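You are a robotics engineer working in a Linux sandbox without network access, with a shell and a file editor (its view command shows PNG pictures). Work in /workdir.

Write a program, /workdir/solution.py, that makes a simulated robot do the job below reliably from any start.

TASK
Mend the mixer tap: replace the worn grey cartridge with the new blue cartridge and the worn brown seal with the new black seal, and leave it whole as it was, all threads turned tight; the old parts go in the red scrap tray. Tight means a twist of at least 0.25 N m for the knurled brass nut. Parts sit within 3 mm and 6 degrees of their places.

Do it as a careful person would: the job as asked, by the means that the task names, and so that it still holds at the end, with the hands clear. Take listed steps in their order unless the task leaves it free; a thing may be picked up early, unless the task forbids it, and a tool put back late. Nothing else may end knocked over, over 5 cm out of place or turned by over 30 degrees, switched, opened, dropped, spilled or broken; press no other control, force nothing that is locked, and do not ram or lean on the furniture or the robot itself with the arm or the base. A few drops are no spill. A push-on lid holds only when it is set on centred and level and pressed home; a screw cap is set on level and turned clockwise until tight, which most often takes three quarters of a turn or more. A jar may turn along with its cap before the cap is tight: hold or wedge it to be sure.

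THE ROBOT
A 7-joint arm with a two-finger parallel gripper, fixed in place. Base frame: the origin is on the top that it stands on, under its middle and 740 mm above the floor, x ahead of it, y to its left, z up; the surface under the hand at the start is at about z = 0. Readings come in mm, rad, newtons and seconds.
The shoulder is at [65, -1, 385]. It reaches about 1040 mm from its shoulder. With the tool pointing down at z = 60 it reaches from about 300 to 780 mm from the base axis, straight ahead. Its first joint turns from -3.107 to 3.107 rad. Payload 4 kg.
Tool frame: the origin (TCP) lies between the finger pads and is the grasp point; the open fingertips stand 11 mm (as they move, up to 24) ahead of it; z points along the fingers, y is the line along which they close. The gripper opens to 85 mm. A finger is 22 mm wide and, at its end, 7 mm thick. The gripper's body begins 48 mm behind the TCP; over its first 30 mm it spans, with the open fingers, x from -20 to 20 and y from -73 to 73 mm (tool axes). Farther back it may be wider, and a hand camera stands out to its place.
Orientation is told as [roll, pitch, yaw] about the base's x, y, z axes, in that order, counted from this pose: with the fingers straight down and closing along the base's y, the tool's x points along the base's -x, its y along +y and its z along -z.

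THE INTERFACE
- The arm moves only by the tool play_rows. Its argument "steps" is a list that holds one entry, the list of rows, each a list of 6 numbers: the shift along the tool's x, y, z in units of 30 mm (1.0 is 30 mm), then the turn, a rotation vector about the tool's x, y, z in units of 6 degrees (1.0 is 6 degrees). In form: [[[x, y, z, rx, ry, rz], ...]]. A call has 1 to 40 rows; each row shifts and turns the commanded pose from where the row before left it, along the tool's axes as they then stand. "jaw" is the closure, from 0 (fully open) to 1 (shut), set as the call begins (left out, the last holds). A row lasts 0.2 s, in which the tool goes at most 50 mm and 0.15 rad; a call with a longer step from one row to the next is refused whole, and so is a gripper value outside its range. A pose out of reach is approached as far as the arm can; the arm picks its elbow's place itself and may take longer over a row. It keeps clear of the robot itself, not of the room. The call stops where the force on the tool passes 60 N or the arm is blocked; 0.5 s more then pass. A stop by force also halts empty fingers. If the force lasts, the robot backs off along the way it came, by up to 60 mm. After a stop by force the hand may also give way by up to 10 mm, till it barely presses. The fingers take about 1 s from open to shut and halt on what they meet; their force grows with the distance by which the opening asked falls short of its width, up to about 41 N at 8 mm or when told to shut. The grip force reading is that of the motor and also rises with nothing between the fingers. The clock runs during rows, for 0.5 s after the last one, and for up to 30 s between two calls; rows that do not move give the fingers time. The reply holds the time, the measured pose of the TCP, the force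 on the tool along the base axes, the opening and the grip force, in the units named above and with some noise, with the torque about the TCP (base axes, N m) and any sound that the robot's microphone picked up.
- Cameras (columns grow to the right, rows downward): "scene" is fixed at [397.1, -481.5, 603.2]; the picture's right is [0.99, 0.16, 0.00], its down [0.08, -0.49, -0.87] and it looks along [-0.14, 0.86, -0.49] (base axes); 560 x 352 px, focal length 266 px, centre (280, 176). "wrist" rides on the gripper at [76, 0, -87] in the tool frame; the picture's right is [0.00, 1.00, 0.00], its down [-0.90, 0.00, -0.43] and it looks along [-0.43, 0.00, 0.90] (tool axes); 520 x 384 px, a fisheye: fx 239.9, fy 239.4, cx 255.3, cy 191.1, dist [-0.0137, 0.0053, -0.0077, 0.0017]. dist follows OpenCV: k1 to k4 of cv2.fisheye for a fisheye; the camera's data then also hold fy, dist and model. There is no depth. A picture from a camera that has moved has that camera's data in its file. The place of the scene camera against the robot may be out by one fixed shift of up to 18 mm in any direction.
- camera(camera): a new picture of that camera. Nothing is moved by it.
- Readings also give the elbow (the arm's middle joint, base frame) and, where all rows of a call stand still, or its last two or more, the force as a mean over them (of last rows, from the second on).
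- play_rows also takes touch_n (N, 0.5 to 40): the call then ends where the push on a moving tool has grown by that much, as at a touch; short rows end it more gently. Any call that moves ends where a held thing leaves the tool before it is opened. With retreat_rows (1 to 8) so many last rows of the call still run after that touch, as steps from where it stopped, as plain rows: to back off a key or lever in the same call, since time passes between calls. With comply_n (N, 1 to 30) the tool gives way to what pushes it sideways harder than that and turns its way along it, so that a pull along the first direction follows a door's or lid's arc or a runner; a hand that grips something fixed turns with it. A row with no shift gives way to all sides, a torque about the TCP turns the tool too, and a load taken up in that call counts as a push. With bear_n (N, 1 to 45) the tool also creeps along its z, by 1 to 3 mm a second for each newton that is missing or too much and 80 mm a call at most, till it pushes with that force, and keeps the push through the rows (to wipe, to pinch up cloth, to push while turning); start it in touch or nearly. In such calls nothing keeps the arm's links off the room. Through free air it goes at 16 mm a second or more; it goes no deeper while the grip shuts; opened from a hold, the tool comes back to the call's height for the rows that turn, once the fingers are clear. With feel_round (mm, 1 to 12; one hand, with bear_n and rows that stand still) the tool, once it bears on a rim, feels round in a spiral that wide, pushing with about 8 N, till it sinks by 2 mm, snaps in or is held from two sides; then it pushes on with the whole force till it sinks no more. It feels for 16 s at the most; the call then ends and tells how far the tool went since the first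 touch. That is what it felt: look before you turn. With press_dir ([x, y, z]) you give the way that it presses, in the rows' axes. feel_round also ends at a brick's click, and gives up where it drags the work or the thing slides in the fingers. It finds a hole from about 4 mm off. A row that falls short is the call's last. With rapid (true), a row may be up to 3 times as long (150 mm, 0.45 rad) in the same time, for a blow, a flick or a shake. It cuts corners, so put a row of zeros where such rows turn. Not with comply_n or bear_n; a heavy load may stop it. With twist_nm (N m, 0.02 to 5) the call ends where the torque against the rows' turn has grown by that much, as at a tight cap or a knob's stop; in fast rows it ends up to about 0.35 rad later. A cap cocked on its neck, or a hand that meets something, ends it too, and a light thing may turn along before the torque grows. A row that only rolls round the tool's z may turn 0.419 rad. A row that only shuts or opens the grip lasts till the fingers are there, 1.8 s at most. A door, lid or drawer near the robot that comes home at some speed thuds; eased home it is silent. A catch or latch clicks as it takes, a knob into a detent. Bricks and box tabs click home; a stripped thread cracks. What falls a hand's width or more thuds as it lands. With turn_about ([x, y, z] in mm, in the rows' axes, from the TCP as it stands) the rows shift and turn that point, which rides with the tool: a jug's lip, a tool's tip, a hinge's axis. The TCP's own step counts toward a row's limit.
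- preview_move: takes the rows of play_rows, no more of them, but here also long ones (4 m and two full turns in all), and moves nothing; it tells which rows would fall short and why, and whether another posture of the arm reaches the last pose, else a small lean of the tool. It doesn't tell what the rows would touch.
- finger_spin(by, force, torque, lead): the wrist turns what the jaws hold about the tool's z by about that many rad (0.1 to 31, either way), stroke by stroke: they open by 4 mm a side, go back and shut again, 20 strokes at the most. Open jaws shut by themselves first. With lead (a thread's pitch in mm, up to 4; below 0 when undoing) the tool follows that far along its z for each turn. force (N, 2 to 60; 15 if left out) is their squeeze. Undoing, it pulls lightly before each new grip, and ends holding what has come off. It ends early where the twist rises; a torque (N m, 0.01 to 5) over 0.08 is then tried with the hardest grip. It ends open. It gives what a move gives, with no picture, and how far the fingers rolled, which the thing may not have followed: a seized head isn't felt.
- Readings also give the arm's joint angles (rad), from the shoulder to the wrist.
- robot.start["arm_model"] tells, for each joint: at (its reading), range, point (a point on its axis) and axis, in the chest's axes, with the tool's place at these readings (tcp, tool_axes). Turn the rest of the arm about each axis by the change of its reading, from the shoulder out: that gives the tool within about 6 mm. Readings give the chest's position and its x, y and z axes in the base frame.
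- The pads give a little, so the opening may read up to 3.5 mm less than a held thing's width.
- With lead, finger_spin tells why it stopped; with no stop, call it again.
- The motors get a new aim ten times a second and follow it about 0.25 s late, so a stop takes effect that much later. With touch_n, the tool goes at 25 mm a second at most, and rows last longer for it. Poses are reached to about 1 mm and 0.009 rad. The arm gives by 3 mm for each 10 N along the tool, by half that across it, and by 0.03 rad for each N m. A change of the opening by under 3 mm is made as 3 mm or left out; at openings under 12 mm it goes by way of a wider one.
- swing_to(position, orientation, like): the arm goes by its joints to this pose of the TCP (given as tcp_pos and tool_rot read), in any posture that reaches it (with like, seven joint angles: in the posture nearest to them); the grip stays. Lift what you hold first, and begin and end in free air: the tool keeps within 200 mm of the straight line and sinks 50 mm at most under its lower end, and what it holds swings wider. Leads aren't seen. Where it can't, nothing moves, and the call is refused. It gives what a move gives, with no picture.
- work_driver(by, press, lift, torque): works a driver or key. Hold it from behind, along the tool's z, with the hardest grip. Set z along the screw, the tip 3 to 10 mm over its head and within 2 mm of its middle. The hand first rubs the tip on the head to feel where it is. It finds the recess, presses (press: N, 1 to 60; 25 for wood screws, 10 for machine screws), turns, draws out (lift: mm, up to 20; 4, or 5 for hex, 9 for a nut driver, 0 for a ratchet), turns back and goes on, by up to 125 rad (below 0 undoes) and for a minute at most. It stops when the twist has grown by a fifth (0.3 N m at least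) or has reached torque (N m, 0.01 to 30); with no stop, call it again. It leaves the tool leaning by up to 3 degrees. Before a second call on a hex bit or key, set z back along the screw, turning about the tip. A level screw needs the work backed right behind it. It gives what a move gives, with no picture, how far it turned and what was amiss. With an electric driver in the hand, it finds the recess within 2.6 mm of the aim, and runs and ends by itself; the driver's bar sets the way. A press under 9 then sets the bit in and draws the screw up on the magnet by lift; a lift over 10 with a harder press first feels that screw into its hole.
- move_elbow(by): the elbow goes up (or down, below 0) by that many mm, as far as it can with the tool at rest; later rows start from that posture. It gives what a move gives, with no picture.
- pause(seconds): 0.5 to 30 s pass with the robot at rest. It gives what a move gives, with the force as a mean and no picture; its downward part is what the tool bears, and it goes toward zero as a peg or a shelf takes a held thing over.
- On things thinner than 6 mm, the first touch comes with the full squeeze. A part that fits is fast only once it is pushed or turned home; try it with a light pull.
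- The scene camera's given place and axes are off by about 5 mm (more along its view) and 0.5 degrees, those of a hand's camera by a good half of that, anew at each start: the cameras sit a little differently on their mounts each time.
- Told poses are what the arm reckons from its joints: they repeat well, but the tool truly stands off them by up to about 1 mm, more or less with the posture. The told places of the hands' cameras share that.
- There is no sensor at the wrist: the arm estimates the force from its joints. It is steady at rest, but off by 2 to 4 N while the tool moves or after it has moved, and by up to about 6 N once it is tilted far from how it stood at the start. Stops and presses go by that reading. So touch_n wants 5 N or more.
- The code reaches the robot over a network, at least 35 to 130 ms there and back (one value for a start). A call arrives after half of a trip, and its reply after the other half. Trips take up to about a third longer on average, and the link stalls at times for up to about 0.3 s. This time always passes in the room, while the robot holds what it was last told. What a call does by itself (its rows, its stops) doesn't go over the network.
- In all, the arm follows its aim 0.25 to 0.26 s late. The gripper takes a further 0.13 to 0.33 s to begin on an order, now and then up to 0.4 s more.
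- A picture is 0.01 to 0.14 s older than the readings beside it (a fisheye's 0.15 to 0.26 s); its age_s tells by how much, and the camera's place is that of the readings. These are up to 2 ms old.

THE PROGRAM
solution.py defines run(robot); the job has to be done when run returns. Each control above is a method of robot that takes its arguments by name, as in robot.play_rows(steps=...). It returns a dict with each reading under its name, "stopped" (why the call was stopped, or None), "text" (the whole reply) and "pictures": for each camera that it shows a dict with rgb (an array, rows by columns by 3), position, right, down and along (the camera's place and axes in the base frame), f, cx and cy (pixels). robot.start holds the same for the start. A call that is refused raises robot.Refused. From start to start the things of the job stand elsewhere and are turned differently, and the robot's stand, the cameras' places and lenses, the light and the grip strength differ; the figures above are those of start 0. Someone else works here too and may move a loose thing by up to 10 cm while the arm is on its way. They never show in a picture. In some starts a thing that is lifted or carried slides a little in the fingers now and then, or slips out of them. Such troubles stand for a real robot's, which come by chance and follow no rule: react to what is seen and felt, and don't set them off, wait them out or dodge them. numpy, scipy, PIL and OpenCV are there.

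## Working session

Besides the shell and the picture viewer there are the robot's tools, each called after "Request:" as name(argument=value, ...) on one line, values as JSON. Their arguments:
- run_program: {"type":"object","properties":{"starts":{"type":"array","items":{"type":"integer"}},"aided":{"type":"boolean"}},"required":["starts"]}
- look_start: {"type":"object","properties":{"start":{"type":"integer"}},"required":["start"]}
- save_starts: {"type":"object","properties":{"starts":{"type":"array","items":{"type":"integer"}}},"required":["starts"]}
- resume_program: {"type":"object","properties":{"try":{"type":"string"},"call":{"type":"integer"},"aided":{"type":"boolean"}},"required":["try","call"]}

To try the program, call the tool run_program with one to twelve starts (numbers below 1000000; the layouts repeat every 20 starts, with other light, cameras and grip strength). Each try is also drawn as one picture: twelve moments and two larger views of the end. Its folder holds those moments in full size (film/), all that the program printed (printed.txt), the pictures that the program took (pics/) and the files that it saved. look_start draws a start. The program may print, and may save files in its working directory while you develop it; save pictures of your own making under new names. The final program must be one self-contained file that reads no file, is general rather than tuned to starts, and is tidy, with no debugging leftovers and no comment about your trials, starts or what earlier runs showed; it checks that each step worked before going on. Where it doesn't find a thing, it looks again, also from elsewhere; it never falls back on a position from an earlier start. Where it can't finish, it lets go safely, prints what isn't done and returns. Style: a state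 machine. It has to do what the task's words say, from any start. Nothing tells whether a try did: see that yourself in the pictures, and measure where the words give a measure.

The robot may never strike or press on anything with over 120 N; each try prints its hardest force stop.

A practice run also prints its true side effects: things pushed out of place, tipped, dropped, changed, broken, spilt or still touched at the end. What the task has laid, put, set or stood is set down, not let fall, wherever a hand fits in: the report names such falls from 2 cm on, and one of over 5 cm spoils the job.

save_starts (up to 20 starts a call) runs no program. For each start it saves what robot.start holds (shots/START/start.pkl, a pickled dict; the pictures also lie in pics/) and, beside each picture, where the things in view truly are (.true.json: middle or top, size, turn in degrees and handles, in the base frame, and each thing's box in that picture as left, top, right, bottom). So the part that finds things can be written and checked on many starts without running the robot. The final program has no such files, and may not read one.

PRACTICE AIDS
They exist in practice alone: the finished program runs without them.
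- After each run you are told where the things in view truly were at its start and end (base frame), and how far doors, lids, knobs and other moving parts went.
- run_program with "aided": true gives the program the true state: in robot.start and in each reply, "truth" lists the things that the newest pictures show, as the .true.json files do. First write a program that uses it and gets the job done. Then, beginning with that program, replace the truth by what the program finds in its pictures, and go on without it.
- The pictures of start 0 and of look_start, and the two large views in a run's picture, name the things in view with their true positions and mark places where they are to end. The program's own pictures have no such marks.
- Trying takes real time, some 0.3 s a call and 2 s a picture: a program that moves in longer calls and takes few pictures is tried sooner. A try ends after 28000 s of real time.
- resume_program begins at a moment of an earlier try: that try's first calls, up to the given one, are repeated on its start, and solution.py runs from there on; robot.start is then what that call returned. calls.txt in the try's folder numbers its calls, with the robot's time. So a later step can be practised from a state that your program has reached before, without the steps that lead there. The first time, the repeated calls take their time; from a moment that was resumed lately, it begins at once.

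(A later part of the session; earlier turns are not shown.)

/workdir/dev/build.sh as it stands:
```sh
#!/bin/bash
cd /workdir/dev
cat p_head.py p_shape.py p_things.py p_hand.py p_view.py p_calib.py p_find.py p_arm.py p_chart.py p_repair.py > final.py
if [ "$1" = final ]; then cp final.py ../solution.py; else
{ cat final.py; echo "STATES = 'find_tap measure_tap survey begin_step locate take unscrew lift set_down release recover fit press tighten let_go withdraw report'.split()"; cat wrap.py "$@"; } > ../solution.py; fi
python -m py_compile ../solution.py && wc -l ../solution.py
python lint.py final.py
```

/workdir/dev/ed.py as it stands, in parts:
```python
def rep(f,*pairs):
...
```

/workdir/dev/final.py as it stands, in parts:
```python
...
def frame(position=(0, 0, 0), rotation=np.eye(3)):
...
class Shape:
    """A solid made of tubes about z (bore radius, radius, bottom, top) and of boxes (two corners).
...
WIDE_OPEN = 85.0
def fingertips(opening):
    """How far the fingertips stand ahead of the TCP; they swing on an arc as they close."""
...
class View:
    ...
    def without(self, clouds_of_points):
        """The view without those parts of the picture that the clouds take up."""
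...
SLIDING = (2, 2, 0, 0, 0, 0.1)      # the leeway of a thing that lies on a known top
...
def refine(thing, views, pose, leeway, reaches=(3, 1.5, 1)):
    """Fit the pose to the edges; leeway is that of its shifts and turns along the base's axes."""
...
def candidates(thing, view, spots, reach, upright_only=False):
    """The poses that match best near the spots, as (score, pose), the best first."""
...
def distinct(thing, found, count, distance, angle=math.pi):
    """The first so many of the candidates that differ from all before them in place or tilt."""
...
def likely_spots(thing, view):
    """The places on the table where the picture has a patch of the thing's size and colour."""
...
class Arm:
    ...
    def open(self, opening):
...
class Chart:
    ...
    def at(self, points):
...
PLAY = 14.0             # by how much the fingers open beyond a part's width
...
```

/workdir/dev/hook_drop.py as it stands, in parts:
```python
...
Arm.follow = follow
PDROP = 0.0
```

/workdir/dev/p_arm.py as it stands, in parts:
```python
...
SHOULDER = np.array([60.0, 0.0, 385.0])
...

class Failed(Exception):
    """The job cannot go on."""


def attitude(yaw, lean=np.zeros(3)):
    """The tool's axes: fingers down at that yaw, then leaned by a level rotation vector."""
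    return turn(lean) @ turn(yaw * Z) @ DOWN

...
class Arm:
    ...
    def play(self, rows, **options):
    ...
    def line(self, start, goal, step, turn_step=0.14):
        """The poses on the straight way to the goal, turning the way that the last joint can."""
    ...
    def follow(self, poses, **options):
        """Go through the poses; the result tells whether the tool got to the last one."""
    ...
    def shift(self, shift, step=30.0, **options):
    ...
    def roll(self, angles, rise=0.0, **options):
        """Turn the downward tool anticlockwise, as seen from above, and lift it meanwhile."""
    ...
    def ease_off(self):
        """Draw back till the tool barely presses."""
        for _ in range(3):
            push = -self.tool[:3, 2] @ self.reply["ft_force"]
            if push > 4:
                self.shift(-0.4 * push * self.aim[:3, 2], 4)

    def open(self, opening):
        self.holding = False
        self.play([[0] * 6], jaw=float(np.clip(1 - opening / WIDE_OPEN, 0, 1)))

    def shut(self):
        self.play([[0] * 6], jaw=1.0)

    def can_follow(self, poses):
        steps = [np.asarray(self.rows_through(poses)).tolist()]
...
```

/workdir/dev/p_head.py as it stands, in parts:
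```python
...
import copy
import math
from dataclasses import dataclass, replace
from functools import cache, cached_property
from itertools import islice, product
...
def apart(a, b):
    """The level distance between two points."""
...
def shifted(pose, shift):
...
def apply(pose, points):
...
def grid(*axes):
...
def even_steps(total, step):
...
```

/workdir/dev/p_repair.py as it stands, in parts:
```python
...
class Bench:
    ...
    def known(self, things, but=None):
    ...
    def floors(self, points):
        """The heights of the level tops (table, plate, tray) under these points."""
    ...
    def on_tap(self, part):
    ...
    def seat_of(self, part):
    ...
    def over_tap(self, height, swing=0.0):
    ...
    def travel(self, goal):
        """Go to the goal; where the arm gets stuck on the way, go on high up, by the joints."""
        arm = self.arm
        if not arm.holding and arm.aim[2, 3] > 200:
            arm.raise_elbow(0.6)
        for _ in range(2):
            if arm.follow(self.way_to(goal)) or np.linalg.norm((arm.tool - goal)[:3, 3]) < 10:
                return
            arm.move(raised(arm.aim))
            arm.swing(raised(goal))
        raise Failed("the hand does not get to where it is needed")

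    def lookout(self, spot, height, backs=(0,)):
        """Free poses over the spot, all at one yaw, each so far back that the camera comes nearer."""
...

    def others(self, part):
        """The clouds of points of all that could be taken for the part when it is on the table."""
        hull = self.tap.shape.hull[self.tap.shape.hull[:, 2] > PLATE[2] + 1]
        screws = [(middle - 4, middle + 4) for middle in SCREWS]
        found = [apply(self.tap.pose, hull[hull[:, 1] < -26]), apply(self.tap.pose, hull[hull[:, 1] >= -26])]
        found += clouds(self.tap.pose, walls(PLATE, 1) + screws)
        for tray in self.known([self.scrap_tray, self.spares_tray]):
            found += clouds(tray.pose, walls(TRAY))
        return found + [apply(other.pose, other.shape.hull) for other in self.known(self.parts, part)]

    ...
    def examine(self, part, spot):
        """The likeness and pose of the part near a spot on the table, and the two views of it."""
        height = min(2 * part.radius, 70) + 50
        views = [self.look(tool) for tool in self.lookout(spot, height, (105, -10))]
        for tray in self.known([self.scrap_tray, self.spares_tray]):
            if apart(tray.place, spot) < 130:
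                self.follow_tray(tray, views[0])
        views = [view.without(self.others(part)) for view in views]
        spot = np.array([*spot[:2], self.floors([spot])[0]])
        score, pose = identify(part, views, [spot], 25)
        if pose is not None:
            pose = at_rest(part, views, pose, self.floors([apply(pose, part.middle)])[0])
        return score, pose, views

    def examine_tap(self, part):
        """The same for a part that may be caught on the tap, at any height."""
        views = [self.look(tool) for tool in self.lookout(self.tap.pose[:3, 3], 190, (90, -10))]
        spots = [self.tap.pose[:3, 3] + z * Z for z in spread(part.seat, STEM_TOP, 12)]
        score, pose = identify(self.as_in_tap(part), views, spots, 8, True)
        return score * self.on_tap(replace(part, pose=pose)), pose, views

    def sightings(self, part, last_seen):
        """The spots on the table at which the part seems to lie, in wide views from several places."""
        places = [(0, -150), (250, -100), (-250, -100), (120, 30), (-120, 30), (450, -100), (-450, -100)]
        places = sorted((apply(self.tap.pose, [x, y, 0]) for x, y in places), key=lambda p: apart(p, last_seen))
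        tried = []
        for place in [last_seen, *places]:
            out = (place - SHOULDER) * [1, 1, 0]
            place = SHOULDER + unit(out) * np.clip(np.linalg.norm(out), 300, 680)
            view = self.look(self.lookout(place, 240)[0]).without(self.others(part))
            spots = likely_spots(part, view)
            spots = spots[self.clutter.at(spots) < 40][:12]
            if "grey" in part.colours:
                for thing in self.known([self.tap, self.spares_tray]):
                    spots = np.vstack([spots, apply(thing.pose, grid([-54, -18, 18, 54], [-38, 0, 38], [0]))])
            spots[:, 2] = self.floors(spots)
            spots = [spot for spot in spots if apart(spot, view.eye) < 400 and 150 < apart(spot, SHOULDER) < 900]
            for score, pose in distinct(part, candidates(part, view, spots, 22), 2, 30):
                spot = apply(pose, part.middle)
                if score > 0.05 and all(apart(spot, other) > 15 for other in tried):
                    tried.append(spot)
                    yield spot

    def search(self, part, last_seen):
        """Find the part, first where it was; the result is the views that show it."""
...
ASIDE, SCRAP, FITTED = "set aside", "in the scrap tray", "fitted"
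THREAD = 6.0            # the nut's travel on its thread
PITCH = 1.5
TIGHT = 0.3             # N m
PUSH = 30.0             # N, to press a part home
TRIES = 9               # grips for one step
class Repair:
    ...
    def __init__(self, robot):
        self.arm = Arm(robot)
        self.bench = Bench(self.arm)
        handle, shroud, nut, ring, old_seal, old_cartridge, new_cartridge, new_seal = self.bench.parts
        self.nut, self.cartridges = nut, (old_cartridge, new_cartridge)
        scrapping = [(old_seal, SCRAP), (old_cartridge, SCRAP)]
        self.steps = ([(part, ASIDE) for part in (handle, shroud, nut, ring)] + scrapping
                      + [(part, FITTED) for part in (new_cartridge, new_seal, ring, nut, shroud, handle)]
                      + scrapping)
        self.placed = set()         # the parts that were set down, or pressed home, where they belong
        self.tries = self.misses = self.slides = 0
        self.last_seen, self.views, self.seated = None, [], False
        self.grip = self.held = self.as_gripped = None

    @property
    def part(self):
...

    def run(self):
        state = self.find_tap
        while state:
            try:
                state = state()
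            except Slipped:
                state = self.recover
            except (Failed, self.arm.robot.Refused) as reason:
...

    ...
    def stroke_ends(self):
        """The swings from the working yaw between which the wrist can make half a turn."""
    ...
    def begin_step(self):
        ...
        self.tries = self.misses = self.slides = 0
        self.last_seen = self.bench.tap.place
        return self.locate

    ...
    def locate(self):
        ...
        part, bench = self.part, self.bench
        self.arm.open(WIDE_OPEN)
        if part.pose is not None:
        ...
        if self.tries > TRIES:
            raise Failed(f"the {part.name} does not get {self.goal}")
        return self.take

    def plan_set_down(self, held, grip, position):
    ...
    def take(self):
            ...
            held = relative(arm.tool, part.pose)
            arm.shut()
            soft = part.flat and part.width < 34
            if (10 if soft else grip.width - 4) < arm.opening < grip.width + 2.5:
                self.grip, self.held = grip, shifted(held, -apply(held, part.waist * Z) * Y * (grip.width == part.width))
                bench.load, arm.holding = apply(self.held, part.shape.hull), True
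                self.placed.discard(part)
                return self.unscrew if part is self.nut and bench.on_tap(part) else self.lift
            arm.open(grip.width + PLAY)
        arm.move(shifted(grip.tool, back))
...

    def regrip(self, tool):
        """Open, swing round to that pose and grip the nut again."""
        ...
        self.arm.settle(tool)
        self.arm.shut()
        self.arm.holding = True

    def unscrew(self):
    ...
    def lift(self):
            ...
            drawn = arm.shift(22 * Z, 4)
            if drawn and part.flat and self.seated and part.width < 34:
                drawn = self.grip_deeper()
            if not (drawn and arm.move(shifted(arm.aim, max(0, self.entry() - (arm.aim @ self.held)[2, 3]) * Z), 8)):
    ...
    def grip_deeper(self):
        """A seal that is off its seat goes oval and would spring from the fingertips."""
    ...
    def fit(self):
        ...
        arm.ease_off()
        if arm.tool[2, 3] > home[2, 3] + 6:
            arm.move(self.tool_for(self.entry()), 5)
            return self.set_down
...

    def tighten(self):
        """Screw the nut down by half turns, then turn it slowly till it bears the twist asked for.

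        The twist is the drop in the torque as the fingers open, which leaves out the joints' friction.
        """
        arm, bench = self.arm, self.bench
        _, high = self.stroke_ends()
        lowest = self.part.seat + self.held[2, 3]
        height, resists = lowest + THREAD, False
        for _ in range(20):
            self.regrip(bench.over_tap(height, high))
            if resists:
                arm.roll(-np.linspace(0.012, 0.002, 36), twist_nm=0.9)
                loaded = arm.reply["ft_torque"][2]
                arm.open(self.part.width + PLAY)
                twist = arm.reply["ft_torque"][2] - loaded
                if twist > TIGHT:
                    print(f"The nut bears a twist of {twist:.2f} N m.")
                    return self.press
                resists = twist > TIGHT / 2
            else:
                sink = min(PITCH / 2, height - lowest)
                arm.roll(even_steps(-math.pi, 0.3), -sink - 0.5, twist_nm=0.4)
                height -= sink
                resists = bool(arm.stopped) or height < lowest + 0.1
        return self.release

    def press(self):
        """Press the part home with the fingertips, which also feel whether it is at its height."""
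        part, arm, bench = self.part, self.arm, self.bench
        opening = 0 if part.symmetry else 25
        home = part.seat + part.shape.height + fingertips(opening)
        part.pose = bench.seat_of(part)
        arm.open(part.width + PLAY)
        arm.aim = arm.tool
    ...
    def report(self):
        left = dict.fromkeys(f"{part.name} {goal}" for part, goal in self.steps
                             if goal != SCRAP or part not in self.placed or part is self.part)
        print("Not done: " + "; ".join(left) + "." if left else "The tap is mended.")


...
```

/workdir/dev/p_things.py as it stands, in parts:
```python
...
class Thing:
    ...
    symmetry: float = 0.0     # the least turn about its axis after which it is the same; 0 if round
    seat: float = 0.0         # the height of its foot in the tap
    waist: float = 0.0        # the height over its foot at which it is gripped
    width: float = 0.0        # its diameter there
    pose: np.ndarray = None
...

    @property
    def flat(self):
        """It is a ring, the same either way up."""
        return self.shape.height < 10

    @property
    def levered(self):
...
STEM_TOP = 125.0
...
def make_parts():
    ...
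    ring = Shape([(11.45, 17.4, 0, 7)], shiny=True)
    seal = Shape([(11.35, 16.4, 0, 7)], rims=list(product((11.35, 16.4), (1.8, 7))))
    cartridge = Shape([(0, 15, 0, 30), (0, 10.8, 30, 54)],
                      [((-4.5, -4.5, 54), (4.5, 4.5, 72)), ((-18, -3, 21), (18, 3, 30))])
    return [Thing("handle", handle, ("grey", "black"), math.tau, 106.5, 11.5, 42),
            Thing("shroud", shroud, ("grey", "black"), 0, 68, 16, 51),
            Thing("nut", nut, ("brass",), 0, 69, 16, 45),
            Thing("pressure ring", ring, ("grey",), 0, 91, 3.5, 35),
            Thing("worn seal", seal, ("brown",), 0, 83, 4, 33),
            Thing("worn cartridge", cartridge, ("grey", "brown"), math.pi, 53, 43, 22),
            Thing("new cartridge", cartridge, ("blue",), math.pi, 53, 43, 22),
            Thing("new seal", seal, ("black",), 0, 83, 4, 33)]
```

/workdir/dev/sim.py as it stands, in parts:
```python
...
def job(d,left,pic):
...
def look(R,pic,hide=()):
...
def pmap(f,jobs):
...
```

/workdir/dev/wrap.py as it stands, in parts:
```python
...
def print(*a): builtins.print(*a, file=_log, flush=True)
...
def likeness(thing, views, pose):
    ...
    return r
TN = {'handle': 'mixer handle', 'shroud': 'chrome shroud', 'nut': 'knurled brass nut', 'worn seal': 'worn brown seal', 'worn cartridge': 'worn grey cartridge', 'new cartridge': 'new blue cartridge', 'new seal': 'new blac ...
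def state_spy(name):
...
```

```bash
cd /workdir; grep -h finger_spin runs/006_start3/calls.txt | cut -c1-200| tail -5; grep -h -i "spin\|rolled" runs/006*/printed.txt runs/006*/log.txt 2>/dev/null | cut -c1-420 | tail -8; grep -n "^TIGHTEN\|^PRESS\|^UNSCREW\|^FIT" runs/024_start4/log.txt runs/024_start9/log.txt | cut -c1-90; awk '/^UNSCREW/{c++} c==4' runs/024_start4/log.txt | grep -v jaw | head -20 | sed 's/q \[[^]]*\]//' | cut -c1-170
```

```text
74 102.7 s finger_spin
76 128.6 s finger_spin
78 154.3 s finger_spin
80 180.9 s finger_spin
82 206.7 s finger_spin
runs/024_start4/log.txt:116:UNSCREW [nut] call 82 t 118.2
runs/024_start4/log.txt:324:FIT [new cartridge] call 225 t 348.9
runs/024_start4/log.txt:333:PRESS [new cartridge] call 232 t 360.4
runs/024_start4/log.txt:379:FIT [new seal] call 262 t 396.0
runs/024_start4/log.txt:390:PRESS [new seal] call 271 t 417.8
runs/024_start4/log.txt:432:FIT [pressure ring] call 299 t 450.4
runs/024_start4/log.txt:440:PRESS [pressure ring] call 305 t 460.8
runs/024_start4/log.txt:483:FIT [nut] call 334 t 493.2
runs/024_start4/log.txt:494:TIGHTEN [nut] call 343 t 507.2
runs/024_start4/log.txt:611:UNSCREW [nut] call 452 t 730.7
runs/024_start4/log.txt:661:FIT [nut] call 499 t 825.1
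runs/024_start4/log.txt:668:TIGHTEN [nut] call 504 t 832.7
runs/024_start4/log.txt:785:UNSCREW [nut] call 613 t 1052.5
runs/024_start4/log.txt:833:FIT [nut] call 658 t 1147.7
runs/024_start4/log.txt:843:TIGHTEN [nut] call 666 t 1157.8
runs/024_start4/log.txt:963:UNSCREW [nut] call 778 t 1379.0
runs/024_start9/log.txt:117:UNSCREW [nut] call 83 t 124.0
runs/024_start9/log.txt:328:FIT [new cartridge] call 228 t 371.0
runs/024_start9/log.txt:336:PRESS [new cartridge] call 234 t 381.6
runs/024_start9/log.txt:381:FIT [new seal] call 263 t 416.2
runs/024_start9/log.txt:390:PRESS [new seal] call 270 t 432.2
runs/024_start9/log.txt:434:FIT [pressure ring] call 300 t 468.5
runs/024_start9/log.txt:445:PRESS [pressure ring] call 309 t 481.7
runs/024_start9/log.txt:489:FIT [nut] call 339 t 516.2
runs/024_start9/log.txt:498:TIGHTEN [nut] call 346 t 528.8
runs/024_start9/log.txt:557:PRESS [nut] call 403 t 649.3
runs/024_start9/log.txt:610:FIT [shroud] call 441 t 695.7
runs/024_start9/log.txt:621:PRESS [shroud] call 450 t 711.0
runs/024_start9/log.txt:668:FIT [handle] call 481 t 748.0
runs/024_start9/log.txt:677:PRESS [handle] call 488 t 759.1
UNSCREW [nut] call 778 t 1379.0
    .780 play_ 8  t 1383.2 [-0.1  0.5 98. ] L0.1 F [-1.3, -1.2, -1.0] Tz 0.16 w 58.9  
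    .782 play_ 11  t 1388.1 [ 0.2  0.5 99. ] L0.1 F [0.1, -1.1, -1.2] Tz -0.5 w 44.8  
    .784 play_ 8  t 1392.3 [-0.2 -0.1 99.7] L0.0 F [0.6, -0.5, -1.1] Tz 0.01 w 58.9  
    .786 play_ 11  t 1397.2 [  0.4   0.  100.4] L0.2 F [-1.7, -0.8, -0.4] Tz -0.32 w 44.8  
    .788 play_ 8  t 1401.6 [ -0.1  -0.2 101.3] L0.3 F [-0.3, 0.4, -0.7] Tz 0.08 w 58.9  
    .789 play_ 1  t 1402.4 [-0.2  0.1 99.1] L0.4 F [-0.1, 0.8, 1.2] Tz 0.08 w 58.9  
    .791 play_ 11  t 1407.3 [  0.1   0.6 100. ] L0.3 F [-2.4, -3.0, -0.9] Tz -0.45 w 44.8  
    .793 play_ 8  t 1411.6 [ -0.1   0.3 100.5] L0.1 F [-1.7, 0.0, -0.7] Tz -0.04 w 58.9  
    .795 play_ 11  t 1417.0 [  0.1   1.1 101.3] L0.3 F [0.3, -2.5, -1.1] Tz -0.3 w 44.8  
    .797 play_ 8  t 1421.2 [  0.2   0.5 102.2] L0.0 F [-1.1, -1.9, -1.7] Tz 0.0 w 58.9  
    .798 play_ 1  t 1422.0 [ -0.1  -0.3 100.5] L0.1 F [-1.5, -2.5, -0.8] Tz 0.07 w 58.9  
    .800 play_ 11  t 1426.9 [  0.2  -0.1 101.6] L0.3 F [-1.1, 0.0, -1.0] Tz -0.42 w 44.8  
    .802 play_ 8  t 1431.1 [ -0.3  -0.6 101.3] L0.3 F [0.1, -1.1, 0.7] Tz 0.08 w 58.9  
    .804 play_ 11  t 1436.0 [  0.3   0.5 102.4] L0.0 F [-0.8, -0.6, -0.1] Tz -0.56 w 44.8  
    .806 play_ 8  t 1440.4 [ -0.    0.  103.3] L0.1 F [-0.4, -2.1, -0.6] Tz 0.02 w 58.9  
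    .808 play_ 11  t 1445.4 [  0.1   0.3 103.8] L0.1 F [-2.7, -0.8, -0.6] Tz -0.54 w 44.8  
    .810 play_ 8  t 1450.0 [ -0.6  -0.6 103.7] L0.1 F [-0.7, 0.4, 0.5] Tz -0.19 w 58.9  
    .812 play_ 11  t 1455.0 [  0.1   0.  103.5] L0.3 F [-1.5, -2.6, -0.4] Tz -0.02 w 44.1  
    .813 play_ 3 {'touch_n': 14} t 1456.3 [  0.    0.1 103.5] L0.1 F [0.3, -1.9, -0.6] Tz -0.02 w 44.1  stopped in row 3: the force on the tool changed by as much as was 
```

```bash
cd /workdir/runs; for d in 024_*; do echo == $d; awk '/^PRESS/{p=1; printf "%s %s:", $2, $3} /^LOCATE/{if(p)print ""; p=0} p&&/bear_n/{match($0,/t [0-9.]+ \[[^]]*\]/); s=substr($0,RSTART,RLENGTH); sub(/t [0-9.]+ /,"",s); match($0,/F \[[^]]*\]/); printf " %s %s", s, substr($0,RSTART,RLENGTH)}' $d/log.txt; grep "L\[is_seated" $d/log.txt | sed 's/.*is_seated\] //; s/tilt.*//' | tr -s ' ' | tr '\n' ';'; echo; done; awk '/^FIT \[pressure/{c++} /^LOCATE/{if(c)exit} c>=1' 024_start9/log.txt | sed 's/q \[[^]]*\]//' | cut -c1-180;  awk '/^FIT \[shroud/{c++} /^LOCATE/{if(c)exit} c>=1' 024_start9/log.txt | sed 's/q \[[^]]*\]//' | cut -c1-180; awk '/^FIT \[handle/{c++} /^LOCATE/{if(c)exit} c>=1' 024_start9/log.txt | sed 's/q \[[^]]*\]//' | cut -c1-180
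```

```text
== 024_start10
[new cartridge]: [  1.5   0.6 148.7] F [-10.2, -3.3, 30.3]
handle 0.46 <[ 0.4 -0.9 107.7] ;shroud 0.36 <[ 0.1 0.1 69.8] ;nut 0.47 <[ 0.5 0.1 68. ] ;pressure ring 0.37 <[-0.2 -0.2 90.5] ;worn seal 0.27 <[ 0.1 0.1 81.9] ;worn cartridge 0.18 <[-0.9 0.1 53.1] ;new cartridge 0.17 <[ 1.2 -0. 52.5] ;
== 024_start15
[new cartridge]: [  2.1  -0.5 148.7] F [-4.2, 2.5, 29.4]
handle 0.37 <[ 0.1 -0.7 106.8] ;shroud 0.34 <[-0.2 0.1 69.6] ;nut 0.46 <[-0. 0.1 67.9] ;pressure ring 0.35 <[ 0. -0.2 90.3] ;worn seal 0.29 <[ 0. 0.1 82.3] ;worn cartridge 0.14 <[-0.6 -0.5 55.6] ;new cartridge 0.14 <[-0. -0. 52.5] ;
== 024_start4
[new cartridge]: [ -2.3   0.7 148.8] F [-8.5, -3.3, 29.6]
[new seal]: [ -1.1  -0.1 114.2] F [-9.8, -3.1, 28.9]
[pressure ring]: [ -1.1   0.2 121.3] F [-9.7, -3.5, 29.0]
handle 0.41 <[ 0.2 -0.7 107.5] ;shroud 0.29 <[-0.1 0.1 70.6] ;nut 0.42 <[ 0.4 0.3 68.3] ;pressure ring 0.33 <[ 0.1 -0.1 90.7] ;worn seal 0.26 <[ 0.1 0.1 82.3] ;worn cartridge 0.24 <[ 1.2 -0.1 53.2] ;new cartridge 0.18 <[ 1. -0.5 53.6] ;new seal 0.17 <[-0.2 0.2 82.8] ;pressure ring 0.35 <[ 0.1 -0.2 90.2] ;nut 0.46 <[ 0.4 0.3 67.9] ;nut 0.47 <[ 0.4 0.3 68.1] ;nut 0.47 <[ 0.4 0.3 67.8] ;
== 024_start9
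[new cartridge]: [  1.9   0.5 149.9] F [-1.5, -7.8, 28.9]
[new seal]: [  0.9  -0.1 115.4] F [-2.8, -10.3, 29.8] [  1.4   0.2 115.4] F [-4.5, -16.4, 45.3]
[pressure ring]: [  0.8   0.5 122.6] F [-3.0, -10.1, 31.1]
[nut] call: [  0.7  -0.5 125.7] F [-3.6, -11.8, 29.7]
[shroud] call: [  2.    0.6 130.5] F [-1.6, -6.6, 29.2]
[handle] call: [ -0.5  -0.3 156.7] F [-2.7, -10.6, 29.4]
handle 0.38 <[ -0.1 -0.3 107.1] ;shroud 0.32 <[-0.3 -0.1 71.1] ;nut 0.47 <[-0. 0.3 68.4] ;pressure ring 0.35 <[-0.1 -0.2 90.9] ;worn seal 0.29 <[-0.1 0.1 82.5] ;worn cartridge 0.11 <[-0.6 -0.3 52. ] ;new cartridge 0.16 <[-1.1 -0.3 53.4] ;new seal 0.15 <[ 0.6 0.1 82.7] ;pressure ring 0.35 <[ 0.9 -0.7 92. ] ;nut 0.46 <[-0.1 0.1 68.3] ;shroud 0.34 <[-0.7 0.6 69. ] ;handle 0.42 <[ 0.6 -0.5 107.5] ;
FIT [pressure ring] call 300 t 468.5
    .301 play_ 18  t 473.0 [ -0.2   1.1 156.8] L0.2 F [0.4, 0.9, 1.3] Tz -0.06 w 34.7  
    .302 play_ 1  t 473.8 [ -0.2   0.9 156.4] L0.2 F [0.4, 1.1, 1.4] Tz -0.06 w 34.7  
    T [ -0.8   0.5 135. ] tilt 0 yaw 132.0 [132.0, 139.0]
  fit_in_hand() -> ([0.2, -0.05, 0.0] 0.31) p303 0.1s
    .304 play_ 1  t 474.8 [  1.    0.5 156.6] L0.2 F [0.6, 0.5, 0.2] Tz -0.11 w 34.7  
    .305 play_ 1  t 475.6 [ -0.6  -0.3 156.4] L0.4 F [0.7, 0.5, 0.1] Tz -0.09 w 34.7  
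    .306 play_ 1  t 476.5 [ -0.1   1.  156.2] L0.2 F [-0.6, -0.1, 0.0] Tz -0.1 w 34.7  
    .307 play_ 1  t 477.3 [  0.5  -0.6 155.3] L0.2 F [-1.3, 0.3, 0.0] Tz -0.08 w 34.7  
    .308 play_ 15 {'touch_n': 10} t 480.9 [ -0.3   0.2 115.8] L0.1 F [-2.3, -2.1, 8.1] Tz 0.05 w 34.7  
    .309 play_ 1  t 481.7 [  0.4   0.1 115.6] L0.2 F [-1.4, 0.1, 2.5] Tz 0.03 w 34.7  
PRESS [pressure ring] call 309 t 481.7
    .310 play_ 1 {'jaw': 0.42} t 482.9 [  0.4   0.1 115.5] L0.2 F [-0.8, 0.4, 1.5] Tz 0.04 w 48.8  
    .311 play_ 3  t 484.2 [  0.5  -0.  145.6] L0.3 F [-0.7, 0.6, -0.4] Tz 0.04 w 48.8  
    .312 play_ 1 {'jaw': 0.71} t 485.4 [ -0.4   0.3 144.2] L0.3 F [-0.6, 1.1, 0.2] Tz 0.1 w 24.8  
    .313 play_ 10 {'touch_n': 10} t 488.2 [ -0.8  -0.1 123.1] L0.2 F [0.0, -0.5, 1.4] Tz 0.04 w 24.8  stopped in row 10: the force on the tool changed by as much as was ask
    .314 play_ 8 {'bear_n': 30.0} t 490.4 [  0.8   0.5 122.6] L0.4 F [-3.0, -10.1, 31.1] Tz 0.01 w 23.2  
    .315 play_ 4  t 491.8 [  1.6   0.5 122.6] L0.1 F [-0.4, -0.7, 7.9] Tz -0.03 w 24.8  
    .316 play_ 1  t 492.6 [  0.4   0.4 122.8] L0.2 F [-1.0, -0.2, 3.3] Tz -0.02 w 24.8  
    .317 play_ 1  t 493.5 [  0.4   0.4 122.9] L0.2 F [-0.9, 0.3, 1.1] Tz -0.04 w 24.8  
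    .318 play_ 1 {'jaw': 0.0} t 495.1 [  0.4   0.3 122.8] L0.2 F [-0.5, 0.6, 0.3] Tz -0.03 w 85.1  
    .319 play_ 4  t 496.5 [ -0.9  -0.5 169.8] L0.2 F [-0.9, 0.0, -0.6] Tz -0.11 w 85.1  
FIT [shroud] call 441 t 695.7
    .442 play_ 20  t 700.5 [  0.8  -0.3 160. ] L0.2 F [-0.5, 1.5, 0.6] Tz -0.01 w 50.8  
    .443 play_ 1  t 701.3 [  0.7  -0.6 159.5] L0.2 F [-0.4, 1.3, 0.5] Tz 0.0 w 50.8  
    T [  0.7  -0.8 150. ] tilt 0 yaw 42.0 [131.0, 169.0]
  fit_in_hand() -> ([0.22, -0.35, 0.0] 0.35) p444 0.1s
    .445 play_ 1  t 702.4 [ -0.1  -0.2 160.7] L0.1 F [-0.4, 1.5, 0.3] Tz -0.05 w 50.8  
    .446 play_ 1  t 703.3 [ -0.7  -0.4 159.2] L0.1 F [0.4, 1.3, -0.6] Tz 0.01 w 50.8  
    .447 play_ 1  t 704.1 [  1.   -0.8 160.2] L0.3 F [0.4, 1.3, 0.1] Tz -0.02 w 50.8  
    .448 play_ 1  t 705.0 [ -0.1  -0.4 159.6] L0.3 F [0.9, -0.2, -0.1] Tz -0.03 w 50.8  
    .449 play_ 23 {'touch_n': 10} t 710.2 [-0.1  0.7 96.1] L0.2 F [-0.5, 0.3, 5.9] Tz -0.04 w 50.8  
    .450 play_ 1  t 711.0 [-0.6 -0.3 96.2] L0.2 F [-1.2, 0.5, 1.3] Tz 0.05 w 50.8  
PRESS [shroud] call 450 t 711.0
    .451 play_ 1 {'jaw': 0.24} t 712.4 [ 0.   0.  96.2] L0.2 F [-1.0, 1.4, 0.9] Tz -0.04 w 65.5  
    .452 play_ 5  t 714.0 [ -0.7   0.  144.8] L0.0 F [-0.6, 1.7, 0.0] Tz -0.17 w 65.5  
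    .453 play_ 1 {'jaw': 0.71} t 715.5 [ -0.1   0.4 144.4] L0.0 F [-0.2, 1.2, 0.1] Tz -0.15 w 25.6  
    .454 play_ 7 {'touch_n': 10} t 717.8 [  0.6   0.1 130.6] L0.3 F [-0.7, 0.5, 0.8] Tz -0.08 w 25.6  stopped in row 7: the force on the tool changed by as much as was aske
    .455 play_ 8 {'bear_n': 30.0} t 720.0 [  2.    0.6 130.5] L0.3 F [-1.6, -6.6, 29.2] Tz -0.08 w 23.6  
    .456 play_ 3  t 721.7 [  2.2   0.8 130.5] L0.5 F [0.0, 1.0, 8.1] Tz -0.17 w 25.6  
    .457 play_ 1  t 722.6 [  1.    0.4 130.6] L0.3 F [0.2, 1.7, 4.4] Tz -0.19 w 25.2  
    .458 play_ 1  t 723.4 [  0.4  -0.  130.5] L0.2 F [0.2, 2.0, 3.4] Tz -0.15 w 25.2  
    .459 play_ 1  t 724.2 [ -0.   -0.2 130.9] L0.2 F [-0.6, 0.9, 0.8] Tz -0.18 w 25.6  
    .460 play_ 1 {'jaw': 0.0} t 726.0 [  0.5  -0.  131.5] L0.2 F [-0.8, 0.8, 0.9] Tz -0.18 w 85.1  
    .461 play_ 4  t 727.5 [  0.1   0.1 170.3] L0.2 F [-1.4, 1.2, -0.6] Tz -0.03 w 85.1  
FIT [handle] call 481 t 748.0
    .482 play_ 17  t 752.3 [ -0.5  -0.4 156.6] L0.3 F [-1.4, 0.3, -0.9] Tz -0.05 w 41.9  
    .483 play_ 1  t 753.1 [ -0.5  -0.6 157. ] L0.3 F [-1.4, 0.2, -1.1] Tz -0.02 w 41.9  
    T [ -0.6 -32.1 144. ] tilt 0 yaw 42.0 [131.0, 157.0]
  fit_in_hand() -> ([-0.89, 1.03, 0.01] 0.25) p484 0.1s
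    .485 play_ 1  t 754.9 [  0.4   0.1 157.6] L0.2 F [-0.5, -0.7, -1.3] Tz -0.06 w 41.9  
    .486 play_ 1  t 755.7 [  0.4  -0.3 157. ] L0.3 F [-0.5, 0.2, -1.2] Tz 0.0 w 41.9  
    .487 play_ 10 {'touch_n': 10} t 758.3 [  0.1  -0.  132.4] L0.2 F [-1.2, -1.3, 5.1] Tz 0.0 w 41.9  
    .488 play_ 1  t 759.1 [  0.   -0.1 132.4] L0.3 F [-0.8, 0.0, 2.2] Tz 0.02 w 41.9  
PRESS [handle] call 488 t 759.1
    .489 play_ 1 {'jaw': 0.34} t 761.3 [  0.1  -0.3 131.2] L0.3 F [0.1, -0.3, -0.2] Tz 0.01 w 56.0  
    .490 play_ 3  t 762.5 [ -0.2   0.7 163.3] L0.2 F [-1.0, 1.4, -1.0] Tz 0.06 w 56.0  
    .491 play_ 1 {'jaw': 1.0} t 764.1 [ -0.1   0.8 163.1] L0.2 F [-1.1, 1.4, -0.9] Tz 0.06 w 0.0  
    .492 play_ 1  t 765.0 [  0.2  -0.7 164.1] L0.2 F [-0.7, 1.6, -0.7] Tz 0.05 w 0.0  
    .493 play_ 5 {'touch_n': 10} t 766.8 [ -0.7  -0.4 156.8] L0.2 F [-0.3, -0.1, 2.7] Tz -0.05 w 0.0  stopped in row 5: the force on the tool changed by as much as was aske
    .494 play_ 8 {'bear_n': 30.0} t 769.0 [ -0.5  -0.3 156.7] L0.1 F [-2.7, -10.6, 29.4] Tz -0.06 w 0.0  
    .495 play_ 3  t 770.2 [ -0.4  -0.6 156.8] L0.1 F [-1.3, -3.9, 11.5] Tz -0.06 w 0.0  
    .496 play_ 2  t 771.2 [ -0.4  -0.6 156.8] L0.2 F [-0.3, -0.2, 2.4] Tz -0.05 w 0.0  
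    .497 play_ 1  t 772.0 [ -0.4  -0.7 157.8] L0.2 F [-0.7, -0.3, 1.5] Tz -0.08 w 0.0  
    .498 play_ 1 {'jaw': 0.0} t 774.1 [ -0.4  -0.7 157.9] L0.2 F [-0.7, -0.3, 1.5] Tz -0.08 w 85.1  
    .499 play_ 2  t 775.1 [  0.4   0.6 170.6] L0.2 F [-0.9, 0.3, -0.9] Tz -0.1 w 85.1  
```

```bash
cd /workdir/runs; grep -B14 "^Stopped" 024_start10/log.txt | cut -c1-230; grep "examine(new seal" 024_start10/log.txt; grep -h "seal = " 022_start10/solution.py 020_start*/solution.py | sort | uniq -c
```

```text
    T [  58.  -178.3   46. ] tilt 7 yaw 58.0 [39.0, 53.0]
    .321 play_ 4  t 529.0 [134.7 -99.2  86.5] L2.0 F [-0.7, 2.5, -0.5] Tz 0.15 w 85.1 q [ 0.1  0.9 -1.7] 
    .322 play_ 1  t 529.8 [134.7 -99.3  86.2] L1.9 F [-0.8, 2.2, -0.5] Tz 0.16 w 85.1 q [ 0.1  0.9 -1.7] 
    T [  58.  -178.3   46. ] tilt 7 yaw 58.0 [39.0, 53.0]
   L[follow_tray] scrap tray 0.32 <[187.1 -19.3  -0. ] tilt 0 yaw -180>
  follow_tray(scrap tray) -> 0.72 p323 0.1s
  examine(new seal) -> (0.24 <[ 126.  -106.4    4.3] tilt 5 yaw 6>) p323 0.7s
    .324 play_ 10  t 533.1 [-112.5   24.8  241.4] L1.9 F [1.0, 1.0, -0.4] Tz 0.01 w 85.1 q [ 0.1  0.8 -2.1] 
    .325 play_ 1  t 533.9 [-112.2   25.3  241.6] L1.9 F [0.7, 1.0, -0.5] Tz 0.01 w 85.1 q [ 0.1  0.8 -2.1] 
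    T [  58.  -178.3   46. ] tilt 7 yaw 58.0 [39.0, 53.0]
    .327 play_ 14  t 538.2 [-430.5    6.9  115.3] L3.4 F [0.9, 1.6, 1.1] Tz 0.04 w 85.1 q [-0.   0.1 -3.1] out of reach, approached as far as the arm can: row 10 (row 10: the ar
    .328 play_ 8  t 540.4 [-430.9    6.9  340.1] L0.2 F [0.5, -0.6, -0.6] Tz -0.03 w 85.1 q [-0.4  1.1 -2.3] 
    .330 play_ 10  t 542.7 [-526.5    6.5  119. ] L4.0 F [0.5, 0.9, 0.4] Tz 0.08 w 85.1 q [-0.1  0.2 -2.9] out of reach, approached as far as the arm can: row 8 (row 8: the arm 
    .331 play_ 8  t 543.5 [-526.7    6.8  142.4] L3.6 F [0.8, 1.9, -1.8] Tz 0.02 w 85.1 q [-0.1  0.3 -2.8] out of reach, approached as far as the arm can: row 1 (row 1: the arm 
Stopped: the hand does not get to where it is needed.
  examine(new seal) -> (0.62 <[-182.4 -142.8    1.7] tilt 0 yaw 6>) p256 0.7s
  examine(new seal) -> (0.16 <[  65.4 -170.3   23.3] tilt 94 yaw 92>) p287 0.6s
  examine(new seal) -> (0.09 <[  23.4 -149.4   17.3] tilt 99 yaw 119>) p296 0.6s
  examine(new seal) -> (0.12 <[  66.2 -175.6   16.4] tilt 90 yaw 91>) p305 0.6s
  examine(new seal) -> (0.08 <[  56.  -168.6   17.2] tilt 86 yaw 169>) p314 0.6s
  examine(new seal) -> (0.24 <[ 126.  -106.4    4.3] tilt 5 yaw 6>) p323 0.7s
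      5         *fitted, cartridge, seal = bench.parts
      5         handle, shroud, nut, ring, old_seal, old_cartridge, new_cartridge, new_seal = self.bench.parts
      5     seal = Shape([(11.35, 16.4, 1.8, 7)])
```

```bash
cd /workdir/dev; cat > w2.py <<'E'
from sim import *
import re
cases=[]
for d in sorted(glob.glob('../runs/02[24]_start*')):
    L=open(d+'/log.txt').read(); pics=sorted(int(os.path.basename(f)[1:-4]) for f in glob.glob(d+'/p*.pkl'))
    for name,tn in (('new seal','new black seal'),('worn seal','worn brown seal')):
        m=re.search(rf'examine\({name}\) -> \(([\d.]+).* p(\d+)',L)
        if m: p=int(m[2]); cases.append((d[8:],name,tn,pics[pics.index(p)-1],p))
def f(c):
    d,name,tn,a,b=c; R=job(d,14,a); vs=[look(R,a),look(R,b)]; part=[p for p in R.bench.parts if p.name==name][0]
    t=[t for t in vs[0].pic['truth'] if t['name']==tn]
    if not t or t[0]['tilt']>3: return
    pose=frame([*t[0]['centre'][:2],4]); out=[]
    for tube in ((11.35,16.4,0,7),(11.35,16.4,0,6),(11.35,16.4,0,5),(11.35,16.4,0,4),(11,16.5,0,5),(11.7,16.2,0,5),(11.35,16.8,0,5)):
        q=replace(part,shape=Shape([tube])); out.append(likeness(q,vs,refine(q,vs,pose,SLIDING)))
    return name,out
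r=pmap(f,cases)
for n in ('new seal','worn seal'): a=np.array([o for m,o in r if m==n]); print(n,len(a),a.mean(0),a.min(0))
E
python w2.py
```

```text
new seal 13 [0.49 0.57 0.61 0.59 0.55 0.59 0.52] [0.41 0.5  0.55 0.5  0.5  0.52 0.46]
worn seal 13 [0.38 0.38 0.36 0.33 0.33 0.38 0.34] [0.34 0.35 0.34 0.28 0.28 0.35 0.29]
```

```bash
cd /workdir/dev; python - <<'E'
from ed import rep
rep('p_things.py',
"""    seat: float = 0.0         # the height of its foot in the tap
""","""    seat: float = 0.0         # the height of its foot in the tap
    top: float = 0.0          # and that of its top
""",
"""    @property
    def levered(self):""","""    @property
    def soft(self):
        return self.name.endswith("seal")

    @property
    def levered(self):""",
"Shape([(11.35, 16.4, 0, 7)], rims=list(product((11.35, 16.4), (1.8, 7))))","Shape([(11.35, 16.4, 0, 5.5)])",
"106.5, 11.5","106.5, 131.5, 11.5","0, 68, 16, 51","0, 68, 106, 16, 51","69, 16, 45","69, 101, 16, 45","91, 3.5","91, 98, 3.5",
'("brown",), 0, 83, 4','("brown",), 0, 83, 91, 4','("black",), 0, 83, 4','("black",), 0, 83, 91, 4',
'"brown"), math.pi, 53, 43','"brown"), math.pi, 53, STEM_TOP, 43','("blue",), math.pi, 53, 43','("blue",), math.pi, 53, STEM_TOP, 43')
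rep('p_arm.py',
'''class Failed(Exception):
    """The job cannot go on."""
''','''class Failed(Exception):
    """The job cannot go on."""


class Stuck(Failed):
    """The hand has not got to a pose."""
''',
'''    def shut(self):
        self.play([[0] * 6], jaw=1.0)

''','',
'''    def open(self, opening):
        self.holding = False
        self.play([[0] * 6], jaw=float(np.clip(1 - opening / WIDE_OPEN, 0, 1)))
''','''    def jaws(self, opening, holding=False):
        self.holding = False
        self.play([[0] * 6], jaw=float(np.clip(1 - opening / WIDE_OPEN, 0, 1)))
        self.holding = holding
''',
'''            if push > 4:
                self.shift(-0.4 * push * self.aim[:3, 2], 4)''','''            if push > 4:
                self.follow(self.line(self.aim, shifted(self.aim, -0.4 * push * self.aim[:3, 2]), 4))''')
s=open('p_repair.py').read().replace('arm.open(','arm.jaws('); open('p_repair.py','w').write(s)
rep('p_repair.py',
'raise Failed("the hand does not get','raise Stuck("the hand does not get',
'''    def others(self, part):''','''    def looks(self, tools):
        """The views from those of the poses that the hand gets to."""
        views = []
        for tool in tools:
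            with suppress(Stuck):
                views.append(self.look(tool))
        return views

    def others(self, part):''',
'''        views = [self.look(tool) for tool in self.lookout(spot, height, (105, -10))]
''','''        views = self.looks(self.lookout(spot, height, (105, -10)))
        if not views:
            return 0.0, None, views
''',
"views = [self.look(tool) for tool in self.lookout(self.tap.pose[:3, 3], 190, (90, -10))]","views = self.looks(self.lookout(self.tap.pose[:3, 3], 190, (90, -10)))",
'''            view = self.look(self.lookout(place, 240)[0]).without(self.others(part))
            spots = likely_spots(part, view)
            spots = spots[self.clutter.at(spots) < 40][:12]
            if "grey" in part.colours:
                for thing in self.known([self.tap, self.spares_tray]):
                    spots = np.vstack([spots, apply(thing.pose, grid([-54, -18, 18, 54], [-38, 0, 38], [0]))])
            spots[:, 2] = self.floors(spots)
            spots = [spot for spot in spots if apart(spot, view.eye) < 400 and 150 < apart(spot, SHOULDER) < 900]
            for score, pose in distinct(part, candidates(part, view, spots, 22), 2, 30):
                spot = apply(pose, part.middle)
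                if score > 0.05 and all(apart(spot, other) > 15 for other in tried):
                    tried.append(spot)
                    yield spot
''','''            for view in self.looks(self.lookout(place, 240)):
                for spot in self.glimpses(part, view.without(self.others(part))):
                    if all(apart(spot, other) > 15 for other in tried):
                        tried.append(spot)
                        yield spot
''',
'''    def sightings(self, part, last_seen):
        """The spots on the table at which the part seems to lie, in wide views from several places."""
''','''    def glimpses(self, part, view):
        """The spots on the table at which the part seems to lie, in a wide view."""
        spots = likely_spots(part, view)
        spots = spots[self.clutter.at(spots) < 40][:12]
        if "grey" in part.colours:
            for thing in self.known([self.tap, self.spares_tray]):
                spots = np.vstack([spots, apply(thing.pose, grid([-54, -18, 18, 54], [-38, 0, 38], [0]))])
        spots[:, 2] = self.floors(spots)
        spots = [spot for spot in spots if apart(spot, view.eye) < 400 and 150 < apart(spot, SHOULDER) < 900]
        best = distinct(part, candidates(part, view, spots, 22), 2, 30)
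        return [apply(pose, part.middle) for score, pose in best if score > 0.05]

    def sightings(self, part, last_seen):
        """The glimpses of the part from one place after another."""
''',
"TIGHT = 0.3             # N m","TIGHT = 0.3             # N m\nSQUASH = 4.0            # by how much a seal is squeezed where it is to stay round",
"self.last_seen, self.views, self.seated = None, [], False","self.last_seen, self.views = None, []\n        self.seated = self.pressed = False",
"""        self.last_seen = self.bench.tap.place
""","""        self.last_seen, self.pressed = self.bench.tap.place, False
""",
"""does not get {self.goal}")
        return self.take
""","""does not get {self.goal}")
        return self.press if self.only_to_fasten and part is not self.nut else self.take
""",
'''    def run(self):''','''    @property
    def only_to_fasten(self):
        return self.goal == FITTED and self.seated and not self.pressed

    def run(self):''',
'''            arm.shut()
            soft = part.flat and part.width < 34
            if (10 if soft else grip.width - 4) < arm.opening < grip.width + 2.5:
                self.grip, self.held = grip, shifted(held, -apply(held, part.waist * Z) * Y * (grip.width == part.width))
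                bench.load, arm.holding = apply(self.held, part.shape.hull), True
                self.placed.discard(part)
                return self.unscrew if part is self.nut and bench.on_tap(part) else self.lift
''','''            arm.jaws(part.width - SQUASH if part.soft and not bench.on_tap(part) else 0, True)
            if (10 if part.soft else grip.width - 4) < arm.opening < grip.width + 2.5:
                off_centre = apply(held, part.waist * Z) * Y * (grip.width == part.width)
                self.grip, self.held = grip, shifted(held, -off_centre)
                bench.load = apply(self.held, part.shape.hull)
                self.placed.discard(part)
                if part is self.nut and bench.on_tap(part):
                    return self.tighten if self.only_to_fasten else self.unscrew
                return self.lift
''',
'''        self.arm.shut()
        self.arm.holding = True
''','''        self.arm.jaws(0, True)
''',
"if drawn and part.flat and self.seated and part.width < 34:\n                drawn = self.grip_deeper()","if drawn and part.soft and self.seated:\n                self.grip_deeper()",
'''        arm.shut()
        arm.holding = True
        self.held = shifted(self.held, -9 * Z)
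        return True
''','''        arm.jaws(self.part.width - SQUASH, True)
        self.held = shifted(self.held, -9 * Z)
''',
'''        if arm.tool[2, 3] > home[2, 3] + 6:
''','''        if arm.tool[2, 3] > home[2, 3] + (STEM_TOP - 12 - part.seat if part.flat else 6):
''',
"home = part.seat + part.shape.height + fingertips(opening)\n        part.pose = bench.seat_of(part)","home = part.top + fingertips(opening)\n        part.pose, self.pressed = bench.seat_of(part), True")
s=open('p_repair.py').read(); a=s.index('    def tighten(self)'); b=s.index('    def press(self)')
s=s[:a]+'''    def tighten(self):
        """Screw the nut down by half turns, till it resists and proves to be tight."""
        arm, bench = self.arm, self.bench
        _, high = self.stroke_ends()
        lowest = self.part.seat + self.held[2, 3]
        height = lowest + THREAD * (not self.only_to_fasten)
        for _ in range(14):
            self.regrip(bench.over_tap(height, high))
            sink = min(PITCH / 2, height - lowest)
            arm.roll(even_steps(-math.pi, 0.3), -sink - 0.5, twist_nm=0.4)
            height -= sink
            if arm.stopped and self.pull_tight(bench.over_tap(height, high)):
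                return self.press
        return self.release

    def pull_tight(self, tool):
        """Turn the nut slowly, till it bears the twist asked for or the fingers keep sliding on it.

        The twist is the drop in the torque as the fingers open, which leaves out the joints' friction.
        The result is False if the nut still runs freely.
        """
        arm, twists = self.arm, []
        while len(twists) < 2 or (twists[-1] < TIGHT and len(twists) < 10):
            self.regrip(tool)
            arm.roll(-np.linspace(0.012, 0.002, 36), twist_nm=1.5)
            loaded = arm.reply["ft_torque"][2]
            arm.jaws(self.part.width + PLAY)
            twists.append(loaded - arm.reply["ft_torque"][2])
            if len(twists) > 1 and np.mean(twists) < TIGHT / 3:
                return False
        self.twist = max(twists[1:])
        return True

'''+s[b:]
open('p_repair.py','w').write(s)
rep('p_repair.py',"        self.grip = self.held = self.as_gripped = None\n","        self.grip = self.held = self.as_gripped = None\n        self.twist = 0.0            # what the nut has borne\n",
'''        left = dict.fromkeys(f"{part.name} {goal}" for part, goal in self.steps
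                             if goal != SCRAP or part not in self.placed or part is self.part)
        print("Not done: " + "; ".join(left) + "." if left else "The tap is mended.")
''','''        left = [f"{part.name} {goal}" for part, goal in dict.fromkeys(self.steps)
                if goal != SCRAP or part not in self.placed or part is self.part]
        if self.twist < TIGHT:
            left.append("nut shown to be tight")
        print(f"Not done: {'; '.join(left)}." if left else
              f"The tap is mended; the nut bears {self.twist:.2f} N m.")
''')
rep('p_head.py',"import math\n","import math\nfrom contextlib import suppress\n")
rep('hook_drop.py',"PDROP = 0.0","PDROP = 0.3")
E
./build.sh
```

```text
1762 ../solution.py
unused globals set()
unused attrs set()
long lines [558, 683, 828, 1000, 1044, 1188, 1303, 1305, 1345, 1354, 1387, 1407, 1422, 1426, 1510, 1573]
```

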